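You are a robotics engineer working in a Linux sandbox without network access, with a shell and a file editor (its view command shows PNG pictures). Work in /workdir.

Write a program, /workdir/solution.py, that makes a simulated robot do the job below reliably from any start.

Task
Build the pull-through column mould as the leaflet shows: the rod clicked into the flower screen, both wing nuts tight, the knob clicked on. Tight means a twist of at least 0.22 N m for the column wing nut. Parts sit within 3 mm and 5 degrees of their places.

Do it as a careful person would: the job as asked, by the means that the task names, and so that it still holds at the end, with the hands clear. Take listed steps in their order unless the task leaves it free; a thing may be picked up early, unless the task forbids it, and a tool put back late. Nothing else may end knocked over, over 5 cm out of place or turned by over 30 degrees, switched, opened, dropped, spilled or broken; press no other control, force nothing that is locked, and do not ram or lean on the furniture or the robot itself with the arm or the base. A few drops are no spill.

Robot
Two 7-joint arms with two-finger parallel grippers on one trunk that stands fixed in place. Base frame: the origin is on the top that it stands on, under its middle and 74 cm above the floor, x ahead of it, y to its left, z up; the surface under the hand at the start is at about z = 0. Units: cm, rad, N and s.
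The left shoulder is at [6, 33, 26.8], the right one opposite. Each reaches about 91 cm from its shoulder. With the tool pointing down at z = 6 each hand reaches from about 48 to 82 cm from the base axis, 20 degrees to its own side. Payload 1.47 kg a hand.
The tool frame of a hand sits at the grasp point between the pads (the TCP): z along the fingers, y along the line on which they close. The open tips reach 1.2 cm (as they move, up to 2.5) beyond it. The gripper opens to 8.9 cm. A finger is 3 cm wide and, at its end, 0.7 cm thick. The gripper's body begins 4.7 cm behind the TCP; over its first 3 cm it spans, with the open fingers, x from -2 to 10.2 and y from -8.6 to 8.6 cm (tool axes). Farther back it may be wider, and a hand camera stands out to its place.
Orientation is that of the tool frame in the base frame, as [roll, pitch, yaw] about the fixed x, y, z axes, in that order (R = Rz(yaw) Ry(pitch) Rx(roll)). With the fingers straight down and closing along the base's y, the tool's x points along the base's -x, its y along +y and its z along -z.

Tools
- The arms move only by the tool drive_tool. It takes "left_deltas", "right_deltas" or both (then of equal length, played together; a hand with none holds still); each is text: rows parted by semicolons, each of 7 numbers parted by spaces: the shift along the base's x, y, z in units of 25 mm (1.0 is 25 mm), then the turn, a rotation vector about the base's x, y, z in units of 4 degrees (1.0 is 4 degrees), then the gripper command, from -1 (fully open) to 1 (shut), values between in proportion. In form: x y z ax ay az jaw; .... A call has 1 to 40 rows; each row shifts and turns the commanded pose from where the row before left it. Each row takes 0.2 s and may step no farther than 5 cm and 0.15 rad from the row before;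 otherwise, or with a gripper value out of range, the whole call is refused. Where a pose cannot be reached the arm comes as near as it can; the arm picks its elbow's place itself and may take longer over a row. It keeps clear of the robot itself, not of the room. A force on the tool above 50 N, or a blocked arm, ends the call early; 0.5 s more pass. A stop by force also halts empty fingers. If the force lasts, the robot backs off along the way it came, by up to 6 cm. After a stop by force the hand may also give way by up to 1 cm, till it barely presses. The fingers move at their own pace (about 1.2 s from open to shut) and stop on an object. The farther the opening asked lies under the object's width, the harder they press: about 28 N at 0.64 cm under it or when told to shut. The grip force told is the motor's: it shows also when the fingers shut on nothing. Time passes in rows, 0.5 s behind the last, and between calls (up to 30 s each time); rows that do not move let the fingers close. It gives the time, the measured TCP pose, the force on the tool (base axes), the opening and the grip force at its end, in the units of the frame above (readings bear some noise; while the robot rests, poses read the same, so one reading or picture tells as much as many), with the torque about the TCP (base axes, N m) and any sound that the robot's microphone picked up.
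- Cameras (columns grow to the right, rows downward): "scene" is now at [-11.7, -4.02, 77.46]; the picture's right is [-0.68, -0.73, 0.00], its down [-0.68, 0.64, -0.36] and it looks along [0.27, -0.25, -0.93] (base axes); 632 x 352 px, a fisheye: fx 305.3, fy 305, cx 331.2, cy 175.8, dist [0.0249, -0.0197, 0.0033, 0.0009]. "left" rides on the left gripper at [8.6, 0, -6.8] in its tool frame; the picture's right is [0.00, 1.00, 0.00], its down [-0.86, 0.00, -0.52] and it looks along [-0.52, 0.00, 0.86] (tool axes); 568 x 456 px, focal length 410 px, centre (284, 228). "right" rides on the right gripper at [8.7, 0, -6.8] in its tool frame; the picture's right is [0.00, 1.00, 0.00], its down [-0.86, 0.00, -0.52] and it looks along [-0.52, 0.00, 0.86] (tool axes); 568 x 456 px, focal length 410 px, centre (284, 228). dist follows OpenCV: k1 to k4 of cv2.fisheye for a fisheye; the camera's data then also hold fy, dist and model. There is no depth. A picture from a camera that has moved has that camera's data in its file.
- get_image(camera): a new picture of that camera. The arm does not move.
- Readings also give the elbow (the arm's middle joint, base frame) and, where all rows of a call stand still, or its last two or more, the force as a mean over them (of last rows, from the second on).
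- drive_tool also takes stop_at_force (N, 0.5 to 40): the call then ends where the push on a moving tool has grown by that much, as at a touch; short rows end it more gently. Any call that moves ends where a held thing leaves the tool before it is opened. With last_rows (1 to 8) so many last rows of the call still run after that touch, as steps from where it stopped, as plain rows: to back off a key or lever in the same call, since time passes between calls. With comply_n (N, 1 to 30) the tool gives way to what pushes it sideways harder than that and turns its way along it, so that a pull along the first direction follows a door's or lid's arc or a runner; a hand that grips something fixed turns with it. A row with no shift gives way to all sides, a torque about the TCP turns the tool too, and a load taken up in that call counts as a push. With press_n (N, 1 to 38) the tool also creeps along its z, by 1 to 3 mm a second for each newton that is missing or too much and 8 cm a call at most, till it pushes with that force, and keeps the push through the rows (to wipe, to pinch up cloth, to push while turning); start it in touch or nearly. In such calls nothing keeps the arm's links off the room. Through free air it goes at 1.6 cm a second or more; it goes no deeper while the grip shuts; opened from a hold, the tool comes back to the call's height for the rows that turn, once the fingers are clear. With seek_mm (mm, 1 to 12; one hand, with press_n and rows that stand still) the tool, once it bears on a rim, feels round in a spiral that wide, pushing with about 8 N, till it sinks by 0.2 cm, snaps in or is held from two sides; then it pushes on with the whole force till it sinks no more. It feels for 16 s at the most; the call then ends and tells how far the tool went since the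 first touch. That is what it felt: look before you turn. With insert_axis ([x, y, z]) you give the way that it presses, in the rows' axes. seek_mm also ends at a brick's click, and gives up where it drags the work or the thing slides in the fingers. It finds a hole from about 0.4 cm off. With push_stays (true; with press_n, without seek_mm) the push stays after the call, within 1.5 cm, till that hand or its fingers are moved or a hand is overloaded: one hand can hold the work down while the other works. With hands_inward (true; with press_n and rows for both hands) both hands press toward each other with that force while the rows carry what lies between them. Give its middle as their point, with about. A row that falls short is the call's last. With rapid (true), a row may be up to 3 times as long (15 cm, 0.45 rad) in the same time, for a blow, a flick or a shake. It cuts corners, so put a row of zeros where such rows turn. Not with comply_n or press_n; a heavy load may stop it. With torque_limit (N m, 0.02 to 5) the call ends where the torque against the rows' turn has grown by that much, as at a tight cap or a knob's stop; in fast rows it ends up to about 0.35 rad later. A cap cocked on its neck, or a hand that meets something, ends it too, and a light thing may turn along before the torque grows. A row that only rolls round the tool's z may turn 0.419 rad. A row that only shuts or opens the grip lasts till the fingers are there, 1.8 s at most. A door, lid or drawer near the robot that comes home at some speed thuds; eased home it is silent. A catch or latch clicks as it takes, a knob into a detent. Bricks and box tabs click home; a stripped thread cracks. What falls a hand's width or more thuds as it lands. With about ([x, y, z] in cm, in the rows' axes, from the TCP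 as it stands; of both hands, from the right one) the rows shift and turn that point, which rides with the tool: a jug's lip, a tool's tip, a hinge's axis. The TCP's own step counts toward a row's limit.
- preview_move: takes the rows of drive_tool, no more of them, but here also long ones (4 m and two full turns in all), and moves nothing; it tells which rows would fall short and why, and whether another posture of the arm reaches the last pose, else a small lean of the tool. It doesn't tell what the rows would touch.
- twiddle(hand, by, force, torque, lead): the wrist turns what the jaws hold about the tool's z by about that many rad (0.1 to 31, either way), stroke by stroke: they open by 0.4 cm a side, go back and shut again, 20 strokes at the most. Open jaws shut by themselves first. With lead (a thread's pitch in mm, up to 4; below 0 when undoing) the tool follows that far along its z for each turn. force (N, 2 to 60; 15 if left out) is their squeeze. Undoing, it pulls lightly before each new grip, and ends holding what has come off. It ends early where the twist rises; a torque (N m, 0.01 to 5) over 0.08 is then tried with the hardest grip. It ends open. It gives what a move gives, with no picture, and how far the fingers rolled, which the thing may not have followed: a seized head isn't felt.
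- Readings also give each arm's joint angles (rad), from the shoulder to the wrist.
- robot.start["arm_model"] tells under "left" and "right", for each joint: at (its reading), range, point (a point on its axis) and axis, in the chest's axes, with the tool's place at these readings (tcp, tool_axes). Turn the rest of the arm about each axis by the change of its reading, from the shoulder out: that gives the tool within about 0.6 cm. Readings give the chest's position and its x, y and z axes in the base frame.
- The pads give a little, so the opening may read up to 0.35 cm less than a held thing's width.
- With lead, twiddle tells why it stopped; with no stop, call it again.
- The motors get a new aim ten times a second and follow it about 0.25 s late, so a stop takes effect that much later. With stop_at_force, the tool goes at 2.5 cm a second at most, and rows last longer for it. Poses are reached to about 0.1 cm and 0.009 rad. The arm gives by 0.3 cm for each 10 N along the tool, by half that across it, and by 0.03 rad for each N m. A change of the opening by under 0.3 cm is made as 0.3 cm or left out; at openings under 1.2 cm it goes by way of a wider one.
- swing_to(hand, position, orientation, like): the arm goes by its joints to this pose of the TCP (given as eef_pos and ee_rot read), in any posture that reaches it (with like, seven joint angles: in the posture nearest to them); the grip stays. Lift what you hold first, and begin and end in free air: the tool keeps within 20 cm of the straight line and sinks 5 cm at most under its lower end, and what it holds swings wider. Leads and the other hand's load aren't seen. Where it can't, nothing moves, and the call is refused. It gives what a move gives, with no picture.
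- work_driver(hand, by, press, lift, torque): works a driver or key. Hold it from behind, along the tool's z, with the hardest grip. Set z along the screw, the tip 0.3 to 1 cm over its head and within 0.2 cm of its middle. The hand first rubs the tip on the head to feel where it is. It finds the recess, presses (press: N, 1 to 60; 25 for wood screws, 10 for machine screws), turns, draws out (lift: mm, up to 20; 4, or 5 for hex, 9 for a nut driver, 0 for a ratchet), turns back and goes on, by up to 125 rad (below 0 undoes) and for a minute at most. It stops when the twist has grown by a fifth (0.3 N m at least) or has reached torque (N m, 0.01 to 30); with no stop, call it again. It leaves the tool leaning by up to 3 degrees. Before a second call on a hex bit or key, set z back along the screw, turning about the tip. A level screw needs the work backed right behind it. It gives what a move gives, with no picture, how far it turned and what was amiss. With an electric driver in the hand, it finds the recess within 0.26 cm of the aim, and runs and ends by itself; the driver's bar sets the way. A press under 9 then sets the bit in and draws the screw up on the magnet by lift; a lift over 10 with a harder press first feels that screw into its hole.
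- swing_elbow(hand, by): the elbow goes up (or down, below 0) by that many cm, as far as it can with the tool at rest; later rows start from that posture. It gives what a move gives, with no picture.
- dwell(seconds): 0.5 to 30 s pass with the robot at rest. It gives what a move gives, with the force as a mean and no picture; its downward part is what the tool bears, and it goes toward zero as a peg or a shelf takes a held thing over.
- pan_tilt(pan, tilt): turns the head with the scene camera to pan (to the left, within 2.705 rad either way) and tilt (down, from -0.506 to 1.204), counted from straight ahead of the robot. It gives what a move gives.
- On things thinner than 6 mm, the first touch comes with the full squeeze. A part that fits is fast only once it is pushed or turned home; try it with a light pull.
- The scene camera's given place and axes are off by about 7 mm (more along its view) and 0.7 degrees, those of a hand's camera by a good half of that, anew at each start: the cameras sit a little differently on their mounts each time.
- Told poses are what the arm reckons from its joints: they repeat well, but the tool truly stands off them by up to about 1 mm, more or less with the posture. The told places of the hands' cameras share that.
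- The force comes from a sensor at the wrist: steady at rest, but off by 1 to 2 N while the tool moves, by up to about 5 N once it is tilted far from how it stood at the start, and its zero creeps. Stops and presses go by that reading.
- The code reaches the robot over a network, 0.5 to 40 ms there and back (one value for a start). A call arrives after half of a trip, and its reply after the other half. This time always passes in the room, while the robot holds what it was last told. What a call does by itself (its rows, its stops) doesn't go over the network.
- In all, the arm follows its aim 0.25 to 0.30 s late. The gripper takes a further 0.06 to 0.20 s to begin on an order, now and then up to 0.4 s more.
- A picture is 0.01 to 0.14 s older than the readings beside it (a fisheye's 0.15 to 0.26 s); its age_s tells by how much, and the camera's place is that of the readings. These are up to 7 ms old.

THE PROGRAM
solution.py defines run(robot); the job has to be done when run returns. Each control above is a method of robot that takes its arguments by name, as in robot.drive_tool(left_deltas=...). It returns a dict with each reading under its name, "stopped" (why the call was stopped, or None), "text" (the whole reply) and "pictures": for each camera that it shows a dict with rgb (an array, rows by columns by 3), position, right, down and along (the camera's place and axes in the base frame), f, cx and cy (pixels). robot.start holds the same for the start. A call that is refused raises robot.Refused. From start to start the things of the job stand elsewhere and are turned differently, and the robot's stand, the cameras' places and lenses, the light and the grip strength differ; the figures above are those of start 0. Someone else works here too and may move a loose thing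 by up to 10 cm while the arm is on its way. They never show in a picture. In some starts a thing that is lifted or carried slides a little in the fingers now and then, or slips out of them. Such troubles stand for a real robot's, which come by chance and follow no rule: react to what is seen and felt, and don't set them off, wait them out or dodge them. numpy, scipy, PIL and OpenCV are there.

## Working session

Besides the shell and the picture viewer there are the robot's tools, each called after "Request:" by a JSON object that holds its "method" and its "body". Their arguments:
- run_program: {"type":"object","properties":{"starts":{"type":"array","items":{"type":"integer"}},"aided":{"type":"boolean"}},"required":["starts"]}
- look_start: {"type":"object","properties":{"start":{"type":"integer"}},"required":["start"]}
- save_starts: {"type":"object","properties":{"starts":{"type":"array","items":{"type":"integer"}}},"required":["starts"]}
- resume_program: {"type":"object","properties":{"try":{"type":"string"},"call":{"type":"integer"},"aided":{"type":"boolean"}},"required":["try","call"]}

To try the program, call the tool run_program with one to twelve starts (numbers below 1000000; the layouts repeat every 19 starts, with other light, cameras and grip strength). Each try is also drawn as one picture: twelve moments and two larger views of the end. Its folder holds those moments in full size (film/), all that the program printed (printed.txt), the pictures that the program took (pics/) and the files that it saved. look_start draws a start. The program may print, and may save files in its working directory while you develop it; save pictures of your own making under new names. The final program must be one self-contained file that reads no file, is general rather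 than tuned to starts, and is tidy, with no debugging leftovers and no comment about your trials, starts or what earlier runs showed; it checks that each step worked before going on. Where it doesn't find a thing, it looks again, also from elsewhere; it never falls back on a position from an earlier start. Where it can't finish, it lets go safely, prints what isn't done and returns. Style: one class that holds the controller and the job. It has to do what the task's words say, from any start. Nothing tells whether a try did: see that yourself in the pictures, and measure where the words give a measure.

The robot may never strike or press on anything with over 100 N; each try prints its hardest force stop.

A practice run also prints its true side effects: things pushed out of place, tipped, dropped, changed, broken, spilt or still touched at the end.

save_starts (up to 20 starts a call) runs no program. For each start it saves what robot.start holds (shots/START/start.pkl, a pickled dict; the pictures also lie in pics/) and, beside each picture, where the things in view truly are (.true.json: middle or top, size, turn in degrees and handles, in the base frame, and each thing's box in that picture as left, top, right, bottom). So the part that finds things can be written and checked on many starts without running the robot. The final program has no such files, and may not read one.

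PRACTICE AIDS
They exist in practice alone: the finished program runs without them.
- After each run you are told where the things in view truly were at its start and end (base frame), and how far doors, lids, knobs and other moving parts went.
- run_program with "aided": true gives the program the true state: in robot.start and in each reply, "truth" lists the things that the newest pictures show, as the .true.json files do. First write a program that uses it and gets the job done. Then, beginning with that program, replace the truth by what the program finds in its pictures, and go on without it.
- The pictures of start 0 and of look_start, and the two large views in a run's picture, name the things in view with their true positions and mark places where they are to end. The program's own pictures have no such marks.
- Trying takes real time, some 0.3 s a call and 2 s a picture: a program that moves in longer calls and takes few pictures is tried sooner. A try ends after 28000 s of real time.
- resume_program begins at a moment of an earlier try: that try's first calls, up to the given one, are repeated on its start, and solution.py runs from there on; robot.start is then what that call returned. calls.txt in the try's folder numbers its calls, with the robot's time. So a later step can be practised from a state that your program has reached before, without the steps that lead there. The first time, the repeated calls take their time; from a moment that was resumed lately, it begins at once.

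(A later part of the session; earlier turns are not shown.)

```bash
cd /workdir && ls && wc -l src/* && cat dev/build.sh && cat src/a_head.py src/b_shapes.py
```

```text
__pycache__
dev
pics
runs
shots
solution.py
src
start0
  247 src/a_head.py
  110 src/b_shapes.py
  286 src/b_sight.py
  248 src/c_motion.py
  233 src/d_vision.py
  400 src/e_job.py
    4 src/z_run.py
 1528 total
#!/bin/bash
cd /workdir; cat src/[a-y]_*.py ${1:-src/z_run.py} > solution.py; python3 -m py_compile solution.py
"""Builds the pull-through column mould in the order of its leaflet.

Lengths are in cm, forces in N, torques in N m and angles in degrees unless a name says otherwise.
A pose is a 4 x 4 matrix in the base frame. A part's frame sits in the middle of its foot, with z up
and x along its length.
"""
from itertools import product
from types import SimpleNamespace

import cv2
import numpy as np
from scipy import ndimage, optimize
from scipy.spatial import ConvexHull, distance
from scipy.spatial.transform import Rotation

HANDS = ("right", "left")
PARK_BEARING = {"right": -145.0, "left": 80.0}
WRIST_SPAN = (10.6, 63.5)     # least and greatest distance from a shoulder to its wrist
MAX_ROLL = 150.0              # of the last joint, with a reserve
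FULL_OPENING = 8.9
TOOL_DOWN = np.diag([-1.0, 1.0, -1.0])

FAINT_EDGE = 0.035            # change of brightness or colour from one pixel to the next
CELL = 0.25                   # of the maps of the table
TABLE = np.stack(np.meshgrid(np.arange(-6, 74, CELL), np.arange(-68, 42, CELL), [0.0], indexing="ij"), -1)[:, :, 0]

SURVEY = ((24, -51), (43, -42), (28, -21), (43, -13), (39, 11), (20, 7))
COMMON_GROUND = (32, 0, 0)    # both hands get at things there


def table_of(columns, **rows):
    return {kind: SimpleNamespace(**dict(zip(columns, row))) for kind, row in rows.items()}


# level: height at which a thing is mapped; low and high: its brightness, warmth and magenta against wood;
# afar and close: the least score at which it counts as seen from above and from close by;
# turn: how far its turn may be misjudged at first (0 where it is round).
LOOKS = table_of(
    ("level", "low", "high", "afar", "close", "turn"),
    base=(1.2, (-9, -9, -0.1), (-0.25, -0.2, 0.2), 0.25, 0.25, 10),
    plug=(1.0, (-9, -0.2, 0.4), (9, 0.48, 9), 0.30, 0.38, 0),
    screen=(0.4, (-9, -9, -9), (9, 0.0, -0.17), 0.25, 0.42, 0),
    knob=(1.5, (-9, 0.42, 0.25), (9, 9, 9), 0.20, 0.40, 0),
    bar=(1.0, (-0.5, -9, -0.05), (9, -0.19, 0.15), 0.33, 0.36, 10),
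    rest=(0.4, (-9, -9, -0.1), (-0.5, -0.15, 0.2), 0.31, 0.35, 0),
    rod=(0.4, (-1.2, -9, -0.4), (9, 9, 0.15), 0.15, 0.35, 0),
    tube=(6.0, (-0.8, -0.7, -0.08), (0.5, 0.15, 0.08), 0.16, 0.25, 0),
    nut=(1.2, (-1.2, -9, -0.05), (9, -0.13, 0.15), 0.15, 0.40, 90),
    paper=(0.0, (-9, -0.42, -0.05), (9, -0.1, 0.15)))

LEAFLET_FOOT = 9.65           # from the front edge of a standing leaflet to its ridge
LEAFLET_TOP = 26.5
POST_SPACING = 6.0            # from the middle of the base
POST_TOP = 17.0
NUT_HOME = 15.0               # the top of the guide bar
NUT_TORQUE = 0.34             # the job asks for 0.22

# width: between the fingers; opening: of the gripper round it; tip: height of the fingertips over its foot;
# seat: height of the foot in the mould; entry: where it first meets the mould; over: from where it is lowered
# straight down; fallen: the tilts at which it can lie; holds: where along its length it may be taken then.
PARTS = table_of(
    ("radius", "height", "width", "opening", "tip", "seat", "entry", "over", "fallen", "holds"),
    plug=(3.1, 2.05, 4.9, 7.0, 0.7, 1.4, 1.9, 14.5, (170,), (0,)),
    screen=(2.4, 2.2, 1.6, 3.6, 0.7, 3.1, 3.5, 14.5, (131,), (0,)),
    rod=(0.4, 17.0, 0.8, 3.2, 13.4, 3.9, 5.3, 6.8, (90,), (1, 4, 6.5, -2)),
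    tube=(2.9, 12.0, 5.8, 7.6, 9.0, 1.8, 3.9, 22.3, (90,), (3, 4.5, 1)),
    bar=(1.1, 1.2, 2.2, 4.0, 0.25, 13.8, 20.8, 22.3, (90,), (0, -3, 3, -6, 6)),
    nut=(1.9, 2.0, 1.6, 3.6, 0.25, 15.6, 17.0, 18.5, (90, 180), (0,)),
    knob=(1.35, 2.8, 2.7, 4.6, 0.5, 19.5, 20.8, 22.3, (88,), (0,)))
ROD_IN_REST = 0.5             # height of its foot
TUBE_LEANS = (-25, 25, -35)   # so that the top of the rod passes the palm
# Where a fallen part may be pinched, best first: across the pad, and back from its tip.
PAD_SPOTS = ((0, 1.5), (0, 0.8), (-0.7, 0.7), (0.7, 0.7), (-1.1, 0.4), (1.1, 0.4), (0, 0.26))
# Where a part is tried, one after the other, when it does not go down: ahead of the hand, and across.
PROBES = [(0, 0)] + [(r * np.cos(a), r * np.sin(a)) for r in (0.17, 0.36, 0.55) for a in np.radians((0, 180, 60, 240, 120, 300))]
STEPS = ("plug", "screen", "rod", "tube", "bar", "first nut", "second nut", "knob")


def rotation(vector_rad):
    return Rotation.from_rotvec(vector_rad).as_matrix()


def turn_between(a, b):
    """The rotation vector (rad, base axes) that takes the axes of pose a to those of pose b."""
    return Rotation.from_matrix(b[:3, :3] @ a[:3, :3].T).as_rotvec()


def about_z(angle):
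    c, s = np.cos(np.radians(angle)), np.sin(np.radians(angle))
    return np.array([[c, -s, 0.0], [s, c, 0.0], [0.0, 0.0, 1.0]])


def about_y(angle):
    c, s = np.cos(np.radians(angle)), np.sin(np.radians(angle))
    return np.array([[c, 0.0, s], [0.0, 1.0, 0.0], [-s, 0.0, c]])


def about_x(angle):
    return about_z(-90) @ about_y(angle) @ about_z(90)


def frame(position=(0.0, 0.0, 0.0), axes=np.eye(3)):
    pose = np.eye(4)
    pose[:3, :3], pose[:3, 3] = axes, position
    return pose


def upright(x, y, z=0.0, yaw=0.0):
    return frame((x, y, z), about_z(yaw))


def inverse(pose):
    return frame(-pose[:3, :3].T @ pose[:3, 3], pose[:3, :3].T)


def carry(pose, points):
    return np.asarray(points) @ pose[:3, :3].T + pose[:3, 3]


def shifted(pose, x=0.0, y=0.0, z=0.0):
    return frame((x, y, z)) @ pose


def spun(pose, angle):
    """The pose turned about the vertical through its own origin."""
    return frame(pose[:3, 3], about_z(angle) @ pose[:3, :3])


def unit(vectors):
    return vectors / (np.linalg.norm(vectors, axis=-1, keepdims=True) + 1e-12)


def wrap(angle, period=360.0):
    return (angle + period / 2) % period - period / 2


def bearing(vector):
    return np.degrees(np.arctan2(vector[1], vector[0]))


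def tilt_of(pose):
    return np.degrees(np.arctan2(np.linalg.norm(pose[:2, 2]), pose[2, 2]))


def heading_of(tool):
    """The bearing towards which the hand camera looks."""
    return bearing(tool[:3, 1]) - 90


def apart(a, b):
    """The distance between two poses as seen from above."""
    return np.linalg.norm(a[:2, 3] - b[:2, 3])


def tool_axes(heading, lean=0.0):
    """Fingers down with the camera looking towards heading; a lean swings the tips that way too."""
    return about_z(heading) @ about_y(-lean) @ TOOL_DOWN


def tip_reach(opening):
    """How far the fingertips stand beyond the TCP: they swing on links."""
    return np.sqrt(4.2 ** 2 - (opening / 2 - 1.4) ** 2) - 1.7


def ramp(a, b, step=3.0, turn_rad=0.13):
    """Evenly spaced poses from just after a up to b."""
    shift, turn = b[:3, 3] - a[:3, 3], turn_between(a, b)
    count = int(max(1, np.ceil(np.linalg.norm(shift) / step), np.ceil(np.linalg.norm(turn) / turn_rad)))
    return [frame(a[:3, 3] + shift * t, rotation(turn * t) @ a[:3, :3]) for t in np.arange(1, count + 1) / count]


def hand_boxes(opening):
    """The hand as boxes in the tool frame, mirrored in y: x, y and z limits and a corner radius."""
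    y, tip = opening / 2, tip_reach(opening)
    return np.array([
        (-1.5, 1.5, y, y + 0.75, tip - 1.3, tip, 0.0),
        (-1.55, 1.55, y, y + 1.35, tip - 3.8, tip - 1.3, 0.0),
        (-1.55, 1.55, y, y + 2.3, tip - 5.4, tip - 3.8, 0.3),
        (-1.4, 1.4, y, y + 3.3, tip - 6.5, tip - 5.4, 0.6),
        (-0.8, 0.8, y, min(y + 5.0, 8.6), tip - 9.3, tip - 6.5, 0.2),
        (-2.1, 2.1, -5.2, 5.2, -7.7, -4.6, 0.5),
        (-3.4, 3.4, -5.0, 5.0, -12.0, -7.7, 2.2),
        (-3.75, 3.75, -4.6, 4.6, -15.0, -12.0, 3.0),
        (-3.9, 3.9, -3.9, 3.9, -28.0, -15.0, 3.8),
        (-1.1, 1.1, -5.4, 5.4, -17.7, -15.5, 0.0),
        (-5.8, -3.0, -1.7, 1.7, -12.2, -7.7, 0.0),
        (3.0, 8.0, -0.5, 0.5, -13.0, -9.0, 0.0),
        (7.1, 10.9, -1.5, 1.5, -10.3, -6.5, 0.0)])


def hand_points(opening):
    """Points all over the hand, in the tool frame."""
    boxes = hand_boxes(opening)
    mix = np.array(list(product((0, 0.5, 1), repeat=3)))[:, None]
    points = (boxes[:, 0:6:2] * mix + boxes[:, 1:6:2] * (1 - mix)).reshape(-1, 3)
    return np.vstack([points, points * (1, -1, 1)])


def over_table(pose, opening):
    """How far the hand could sink; all but its pads have to keep a margin."""
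    points = hand_points(opening)
    return np.min(carry(pose, points)[:, 2] - 0.4 * (points[:, 2] < 0))


def clearance(pose, opening, balls):
    """The least gap between the hand at pose and the balls (rows of x, y, z and radius)."""
    boxes = hand_boxes(opening)
    points = carry(inverse(pose), balls[:, :3])
    points[:, 1] = np.abs(points[:, 1])
    near = np.hypot(points[:, 0], points[:, 1]) < 16.0 + balls[:, 3]
    if not near.any():
        return 5.0
    low, high, corner = boxes[:, 0:6:2], boxes[:, 1:6:2], boxes[:, 6]
    outside = np.maximum(low - points[near, None], points[near, None] - high)
    flat = outside[..., :2] + corner[:, None]
    across = np.linalg.norm(np.maximum(flat, 0), axis=-1) + np.minimum(flat.max(-1), 0) - corner
    along = outside[..., 2]
    gaps = np.hypot(np.maximum(across, 0), np.maximum(along, 0)) + np.minimum(np.maximum(across, along), 0)
    return min(5.0, (gaps.min(1) - balls[near, 3]).min())


def body_balls(kind):
    """Balls that fill a thing, in its own frame."""
    if kind == "base":
        balls = [(x, y, 0.6, 0.85) for x in np.linspace(-7.2, 7.2, 10) for y in np.linspace(-4.2, 4.2, 6)]
        for x in (-POST_SPACING, POST_SPACING):
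            balls += [(x, 0, z, 0.3) for z in np.arange(2.7, POST_TOP)] + [(x, 0, 13.4, 0.6)]
    elif kind == "tube":
        balls = [(*about_z(a)[:2, 0] * 2.4, z, 0.6) for a in range(0, 360, 30) for z in np.linspace(0.5, 11.5, 7)]
    elif kind == "rod":
        balls = [(0, 0, z, 0.4) for z in np.linspace(0.4, 16.6, 18)]
    elif kind == "rest":
        balls = [(0, 0, 0, 2.4), (0, 0, 2.6, 1.1)]
    elif kind == "bar":
        balls = [(x, y, 0.6, 0.65) for x in np.linspace(-6.8, 6.8, 13) for y in (-0.5, 0.5)]
    elif kind == "nut":
        balls = [(x, 0, 1.0, 1.0) for x in (-1, 0, 1)]
    else:
        part = PARTS[kind]
        size = min(part.height / 2, part.radius)
        balls = [(*about_z(a)[:2, 0] * (part.radius - size), part.height / 2, size) for a in range(0, 360, 45)]
    return np.array(balls, float)


def kind_of(name):
    return name.split()[-1]

def lathe(*profile, x=0.0):
    """The corners of a round, upright body whose profile lists radius and height."""
    return [(x + r * np.cos(a), r * np.sin(a), z) for r, z in profile for a in np.radians(range(0, 360, 12))]


def prism(outline, *heights):
    return [(x, y, z) for x, y in outline for z in heights]


def shape(bodies, holes, spacing, clear=False):
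    """What a camera can see of convex bodies and round holes: points on edges, with the faces beside them."""
    hulls = [ConvexHull(corners) for corners in bodies]
    edges = []
    for hull in hulls:
        for face, corner in product(range(hull.nsimplex), range(3)):
            other = hull.neighbors[face, corner]
            normals = hull.equations[[face, other], :3]
            if face < other and normals[0] @ normals[1] < 0.9999:
                edges.append((*hull.points[np.delete(hull.simplices[face], corner)], normals, normals[0] @ normals[1] < 0.6))
    for rim in map(np.array, holes):
        edges += [(a, b, [(0, 0, 1)] * 2, True) for a, b in zip(rim, np.roll(rim, 1, 0))]
    samples, offset = [], spacing / 2
    for a, b, normals, sharp in edges:
        length = np.linalg.norm(b - a)
        samples += [(a + unit(b - a) * s, unit(b - a), normals, sharp)
                    for s in np.arange(offset, length, max(spacing, length / 30))]
        offset = (offset + 0.618 * spacing) % spacing
    points, tangents, normals, sharp = map(np.array, zip(*samples))
    return SimpleNamespace(points=points, tangents=tangents, normals=normals, sharp=sharp, clear=clear,
                           bodies=[hull.points for hull in hulls],
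                           walls=[] if clear else [np.unique(hull.equations.round(4), axis=0) for hull in hulls])


def build_shapes():
    plate = [(np.sign(np.cos(a)) * 7.0 + np.cos(a), np.sign(np.sin(a)) * 4.0 + np.sin(a))
             for a in np.radians([q + a for q in range(0, 360, 90) for a in np.linspace(1, 89, 5)])]
    posts = [lathe(*profile, x=x) for x in (-POST_SPACING, POST_SPACING)
             for profile in ([(0.29, 1.4), (0.29, 16.6), (0.1, POST_TOP)], [(0.55, 13.3), (0.55, 13.7)])]
    wing = [(0.7, 0.2), (1.62, 0.68), (1.86, 1.5), (1.7, 2.0), (1.2, 2.0), (0.7, 1.2)]
    wings = [[(side * x, y, z) for x, z, y in prism(wing, -0.21, 0.21)] for side in (-1, 1)]
    return {
        "base": shape([prism(plate, 0.3, 1.22), lathe((3.62, 1.2), (3.62, 1.85))] + posts, [lathe((3.33, 1.85))], 0.3),
        "plug": shape([lathe((3.1, 0), (3.1, 0.33)), lathe((2.47, 0.3), (2.47, 1.08), (2.28, 1.68))], [], 0.15),
        "screen": shape([lathe((2.4, 0), (2.4, 0.37)), lathe((0.8, 0.35), (0.8, 2.2))], [lathe((0.56, 2.2))], 0.12),
        # The rod's polished sides mirror their surroundings, so its flat top counts several times.
        "rod": shape([lathe((0.23, 0), (0.39, 0.3), (0.39, 16.68), (0.23, 17.0))], [lathe((0.23, 17.0))] * 6, 0.1),
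        "rest": shape([lathe((2.4, 0), (2.4, 0.38)), lathe((1.1, 0.35), (1.1, 3.5))], [], 0.2),
        "tube": shape([lathe((2.9, 0), (2.9, 12.0))], [lathe((2.48, 12.0)), lathe((2.5, 0))], 0.3, clear=True),
        "bar": shape([prism(product((-7.4, 7.4), (-1.1, 1.1)), 0, 1.2)],
                     [lathe((0.5 if x else 0.62, 1.2), x=x) for x in (-POST_SPACING, 0, POST_SPACING)], 0.2),
        "nut": shape([lathe((0.8, 0), (0.8, 1.2))] + wings, [lathe((0.33, 1.2))], 0.1),
        "knob": shape([lathe((1.22, 0), (1.22, 1.4)), lathe((1.22, 1.38), (1.34, 1.94), (1.17, 2.5), (0.83, 2.8))], [], 0.08),
        "finger": shape([prism(product((-1.6, 1.6), (0, 0.8)), -4.0, 0.1), prism(product((-1.6, 1.6), (0, 1.5)), -4.0, -1.1),
                         prism(product((-1.7, 1.7), (0.2, 3.3)), -7.0, -3.6)], [], 3.0),
    }


SHAPES = build_shapes()


def corners_of(kind, pose):
    return carry(pose, np.vstack([(0, 0, 0), *SHAPES[kind].bodies]))


def middle_of(kind, pose):
    return carry(pose, (0, 0, corners_of(kind, np.eye(4))[:, 2].max() / 2))


def resting(kind, axes, place=(0.0, 0.0, 0.0)):
    """The pose of a thing that has these axes and rests on the table with its middle over a place."""
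    pose = frame(axes=axes)
    return shifted(pose, *(place - middle_of(kind, pose))[:2], -corners_of(kind, pose)[:, 2].min())


def settled(kind, pose):
    """A measured pose, made to rest flat on the table where it nearly does; a round part gets a level x axis."""
    tilt, hinge = tilt_of(pose), unit(np.cross((0, 0, 1), pose[:3, 2]))
    if not LOOKS[kind].turn:
        pose = frame(pose[:3, 3], about_z(bearing(hinge)) @ about_x(tilt))
    excess = min((tilt - flat for flat in (0, *PARTS[kind].fallen)), key=abs)
    flat = resting(kind, rotation(-hinge * np.radians(excess)) @ pose[:3, :3], middle_of(kind, pose))
    return flat if np.abs(corners_of(kind, flat) - corners_of(kind, pose)).max() < 0.75 else pose


def turned_over(kind, pose):
    return pose @ frame((0, 0, PARTS[kind].height), about_x(180))


def pinch_of(kind, line):
    """The middle and width of a part between pads that close along a line; infinitely wide where they would skid."""
    corners = corners_of(kind, np.eye(4))
    a, b = (corners[reach > reach.max() - 0.03].mean(0) for reach in (corners @ line, -corners @ line))
    return (a + b) / 2, np.ptp(corners @ line) if unit(a - b) @ line > 0.92 else np.inf


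def stand_up(kind, grip, opening):
    """The most upright pose in which a hand with this grip can put a part on the table, or drop it from just over it."""
    hinge = unit(np.cross((0, 0, 1), grip[:3, 2] - 0.01 * grip[:3, 0]))
    for tilt in range(0, 180, 5):
        pose = resting(kind, rotation(hinge * np.radians(tilt)))
        if tilt_of(pose @ grip) > 89 and over_table(pose @ grip, opening) > -1.0:
            break
    return pose


def level_pivot(kind, pose):
    """A level frame in the middle of a thing, as seen from the thing."""
    return inverse(pose) @ upright(*middle_of(kind, pose), bearing(pose[:3, 0]))
```

```bash
cd /workdir && cat src/c_motion.py
```

```text
class MouldBuilder:
    """Finds the parts with the hand cameras and puts them together, checking every step."""

    def __init__(self, robot):
        self.robot = robot
        self.reading = robot.start
        chest = np.array(robot.start["chest position"])
        self.shoulder = {h: chest + robot.start["arm_model"][h]["point"][0] for h in HANDS}
        self.aim = {h: self.tool(h) for h in HANDS}
        self.opening = {h: FULL_OPENING for h in HANDS}
        self.hand = HANDS[0]      # the one at work; the other is parked
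        self.columns = np.array([(x, y, z, 6.3) for x, y, _ in (chest, *self.shoulder.values()) for z in range(0, 30, 4)])
        self.mount = {h: np.eye(4) for h in HANDS}    # where a camera truly sits, seen from its told pose
        self.calibrated = []
        self.wood = {}            # per hand: the tone of the table in its camera
        self.bare = np.zeros(TABLE.shape[:2], bool)
        self.off_table = ~self.bare
        self.poses = {}           # of the things on the table and in the mould
        self.fitted = []          # names of the parts in the mould
        self.leaflets = self.clutter = np.zeros((0, 4))
        self.load = None          # what the hand holds: name, width, and pose in the tool frame
        self.sounds = ""

    # ------------------------------------------------------------------ readings

    def tool(self, hand=None):
        hand = hand or self.hand
        axes = Rotation.from_euler("xyz", self.reading[hand + "_ee_rot"]).as_matrix()
        return frame(self.reading[hand + "_eef_pos"], axes)

    def sense(self, what):
        return np.array(self.reading[f"{self.hand}_{what}"], float)

    def note(self, reading):
        self.reading = reading
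        self.sounds += str(reading.get("heard", ""))

    def clicked(self):
        return "snap" in self.sounds or "click" in self.sounds

    # ------------------------------------------------------------------ moving

    def rows(self, hand, steps):
        """Rows for steps, which are poses or openings, with the aim and opening that they end on."""
        aim, opening, rows = self.aim[hand], self.opening[hand], []
        for step in steps:
            shift = turn = np.zeros(3)
            if np.ndim(step):
                shift, turn = np.round(step[:3, 3] - aim[:3, 3], 2), np.round(turn_between(aim, step), 3)
                aim = frame(aim[:3, 3] + shift, rotation(turn) @ aim[:3, :3])
            else:
                opening = step
            numbers = [*shift / 2.5, *np.degrees(turn) / 4, 1 - 2 * opening / FULL_OPENING]
            rows.append(" ".join(f"{number:.5f}" for number in numbers))
        return {hand + "_deltas": "; ".join(rows)}, aim, opening

    def drive(self, steps, **options):
        """Takes the working hand through the steps; False where it was stopped on the way."""
        hand = self.hand
        for first in range(0, len(steps), 40):
            rows, self.aim[hand], self.opening[hand] = self.rows(hand, steps[first:first + 40])
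            self.note(self.robot.drive_tool(**rows, **options))
            if self.reading["stopped"]:
                self.aim[hand] = self.tool()
            self.check_load()
            if self.reading["stopped"]:
                return False
        return True

    def check_load(self):
        if self.load and self.sense("width") < self.load.width - 0.55:
            lost, self.load = self.load, None
            self.poses[lost.name] = upright(*self.tool()[:2, 3])
            raise RuntimeError(f"the {lost.name} slipped out of the fingers")

    def move(self, goal, step=3.0, **options):
        return self.drive(ramp(self.aim[self.hand], goal, step), **options)

    def rise(self, height, step=2.0):
        return self.move(shifted(self.aim[self.hand], z=height), step)

    def grip(self, opening):
        self.drive([opening])

    def rest(self, rows=3):
        """Stands still, which gives a steady force reading."""
        self.drive([self.aim[self.hand]] * rows)

    def miss(self, goal):
        """How far the tool, in free air, is from goal. An aim that it has not reached is given up."""
        tool = self.tool()
        miss = max(np.linalg.norm(tool[:3, 3] - goal[:3, 3]), 12 * np.linalg.norm(turn_between(tool, goal)))
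        if miss > 0.5:
            self.aim[self.hand] = tool
        return miss

    def settle(self, goal, point=(0.0, 0.0, 2.0), slack=0.04):
        """Moves to goal and takes up the joints' play, till point (tool frame) is where it should be."""
        self.move(goal, 1.0)
        for _ in range(4):
            miss = carry(goal, point) - carry(self.tool(), point)
            turn = turn_between(self.tool(), goal)
            if np.linalg.norm(miss[:2]) < slack and abs(miss[2]) < 0.1 and np.linalg.norm(turn) < 0.012:
                break
            if np.linalg.norm(turn) < 0.012:
                self.move(shifted(goal, *0.7 * miss))
            else:
                self.move(goal @ inverse(self.tool()) @ goal)
            self.aim[self.hand] = goal

    def wrist(self, hand, pose):
        """Where the wrist is with the tool at pose, and the roll that this asks of the last joint."""
        along = pose[:3, 2]
        flange = pose[:3, 3] - 24.7 * along
        forearm = unit((flange - self.shoulder[hand]) * (1, 1, 0)) - (0, 0, 1.1 * (1 + along[2]))
        outward = unit(forearm - along * (forearm @ along))
        return flange - 7.6 * outward, -bearing(outward @ pose[:3, :2])

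    def within_span(self, hand, pose):
        """The pose, drawn towards the shoulder where the arm is too short for it."""
        arm = self.wrist(hand, pose)[0] - self.shoulder[hand]
        longest = np.sqrt(max(WRIST_SPAN[1] ** 2 - arm[2] ** 2, 1.0))
        return shifted(pose, *unit(arm[:2]) * min(0.0, longest - np.linalg.norm(arm[:2])))

    def bodies(self, without=()):
        """Balls for the things of the job, apart from the load."""
        balls = [np.zeros((0, 4))]
        for name, pose in self.poses.items():
            if name not in without and not (self.load and self.load.name == name):
                body = body_balls(kind_of(name))
                balls.append(np.c_[carry(pose, body[:, :3]), body[:, 3]])
        return np.vstack(balls)

    def obstacles(self, without=()):
        """Balls for everything that the hand has to keep off."""
        return np.vstack([self.leaflets, self.clutter, self.bodies(without)])

    def strain(self, hand, pose, opening, balls):
        """How awkward a pose is for a hand; infinite where it is out of reach or in collision."""
        wrist, roll = self.wrist(hand, pose)
        span = np.linalg.norm(wrist - self.shoulder[hand])
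        stretched = pose[:2, 2] @ unit(pose[:2, 3] - self.shoulder[hand][:2]) > 0.72
        if not WRIST_SPAN[0] < span < WRIST_SPAN[1] or abs(roll) > MAX_ROLL or stretched:
            return np.inf
        gap = min(clearance(pose, opening, balls), clearance(pose, opening, self.columns),
                  np.min(np.linalg.norm(balls[:, :3] - wrist, axis=1) - balls[:, 3], initial=20.0) - 6.5)
        if gap < 0.25:
            return np.inf
        return 4.0 * max(0.0, 2.0 - gap) ** 2 + (roll / 120) ** 4 + 0.5 * max(0.0, span - 58, 16 - span)

    def arc(self, hand, start, goal, height):
        """Poses at one height from over start to over goal, round the shoulder, with the wrist in range."""
        def polar(pose):
            arm = pose[:2, 3] - self.shoulder[hand][:2]
            tilt = np.cross((0, 0, -1), pose[:3, 2])
            tilt = unit(tilt) * np.arctan2(np.linalg.norm(tilt), -pose[2, 2])
            heading = bearing(-rotation(-tilt) @ pose[:3, 0])
            roll = self.wrist(hand, pose)[1]
            heading = bearing(arm) + 180 - roll + wrap(heading - bearing(arm) - 180 + roll)
            return np.r_[np.linalg.norm(arm), bearing(arm), heading, about_z(-heading) @ tilt]

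        a, b = polar(start), polar(goal)
        change = np.abs(b - a)
        count = int(max(change[0] / 3, np.radians(change[1]) * max(a[0], b[0]) / 3, change[2] / 15, *change[3:] * 6)) + 2
        poses = []
        for radius, angle, heading, *tilt in np.linspace(a, b, count):
            position = (*self.shoulder[hand][:2] + radius * about_z(angle)[:2, 0], height)
            poses.append(self.within_span(hand, frame(position, about_z(heading) @ rotation(tilt) @ TOOL_DOWN)))
        return poses

    def safe_height(self, hand, pose, points, balls):
        """How high the tool has to be at a pose for points (tool frame) to pass over the table and the balls."""
        points = carry(pose, points)
        balls = balls[distance.cdist([pose[:2, 3]], balls[:, :2])[0] < 8 + np.linalg.norm(points[:, :2] - pose[:2, 3], axis=1).max()]
        below = distance.cdist(points[:, :2], balls[:, :2]) < balls[:, 3] + 2.5
        tops = np.where(below, balls[:, 2] + balls[:, 3], 2.0).max(1, initial=2.0)
        arm = self.wrist(hand, pose)[0] - self.shoulder[hand]
        cramped = 17.0 ** 2 - arm[:2] @ arm[:2]
        return pose[2, 3] + max(np.max(tops + 2.5 - points[:, 2]), np.sqrt(cramped) - arm[2] if cramped > 0 else -np.inf)

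    def route(self, hand, start, goal, opening, load=None):
        """Corners of a way from start up, across and down to goal. A load goes no higher than it has to."""
        balls = self.obstacles([load.name] if load else [])
        level = max(start[2, 3], goal[2, 3], 23.0)
        across = self.arc(hand, start, goal, level)
        heights = np.array([self.safe_height(hand, pose, hand_points(opening), balls) for pose in across])
        if load:
            body = body_balls(kind_of(load.name))
            points = np.vstack([corners_of(kind_of(load.name), load.pose), carry(load.pose, body[:, :3])])
            balls = np.vstack([balls, (*self.poses["base"][:2, 3], POST_TOP - 5.0, 5.0)])
            level = [self.safe_height(hand, pose, points, balls) for pose in across]
        heights = ndimage.maximum_filter1d(np.maximum(heights, level).clip(max=45.0), 3)
        heights[[0, -1]] = np.maximum(heights[[0, -1]], (start[2, 3], goal[2, 3]))
        heights = np.minimum(np.maximum.accumulate(heights), np.maximum.accumulate(heights[::-1])[::-1])
        corners = [shifted(pose, z=height - pose[2, 3]) for pose, height in zip([start, *across[1:-1], goal], heights)]
        return [self.within_span(hand, pose) for a, b in zip([start] + corners, corners + [goal])
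                for pose in ramp(a, b, 6.0, 0.3)] + [goal]

    def travel(self, goal, slack=0.5):
        """Takes the working hand to goal over everything that stands on the table."""
        start = self.aim[self.hand]
        corners = [start] + self.route(self.hand, start, goal, float(self.sense("width")), self.load)
        steps = [pose for a, b in zip(corners, corners[1:]) if not np.allclose(a, b)
                 for pose in ramp(a, b, 3.0 if self.load else 4.0, 0.14)]
        if not self.drive(steps) or self.miss(goal) > slack:
            raise RuntimeError(f"the {self.hand} hand did not get to {np.round(goal[:3, 3], 1)}")

    def in_reach(self, corners):
        """Asks the robot whether the working hand can follow these poses."""
        stride = -(-len(corners) // 39)
        rows = self.rows(self.hand, corners[:-1:stride] + corners[-1:])[0]
        return "fall short" not in self.robot.preview_move(**rows)["text"]

    def swing(self, goal, radius, height=38.0):
        """Swings the working arm, elbow up and in short arcs, to a bearing from its shoulder."""
        hand = self.hand
        start = bearing(self.tool()[:3, 3] - self.shoulder[hand])
        for angle in np.linspace(start, goal, int(abs(goal - start) / 70) + 2)[1:]:
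            position = (*self.shoulder[hand][:2] + radius * about_z(angle)[:2, 0], height)
            orientation = Rotation.from_matrix(tool_axes(angle + 180)).as_euler("xyz")
            first_joint = np.radians(angle) * self.robot.start["arm_model"][hand]["axis"][0][2]
            self.note(self.robot.swing_to(hand=hand, position=list(map(float, position)), orientation=orientation.tolist(),
                                          like=[float(first_joint), 0.0, 0.0, 1.7, 0.0, 1.5, 0.0]))
            self.aim[hand] = self.tool()

    def climb(self, height=38.0):
        start = self.aim[self.hand]
        if start[2, 3] < height:
            self.drive([self.within_span(self.hand, pose)
                        for pose in ramp(start, shifted(start, z=height - start[2, 3]))])

    def park(self):
        self.climb()
        self.swing(PARK_BEARING[self.hand], 52.0)

    def nearest_hand(self, place):
        return min(HANDS, key=lambda hand: np.linalg.norm(place[:2] - self.shoulder[hand][:2]) + 15.0 * (hand != self.hand))

    def use(self, hand):
        """Makes hand the working one and parks the other."""
        if hand != self.hand:
            self.park()
            self.hand = hand
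            self.swing(-0.2 * PARK_BEARING[hand], 38.0)
            if "base" in self.poses and hand not in self.calibrated:
                self.calibrate()
```

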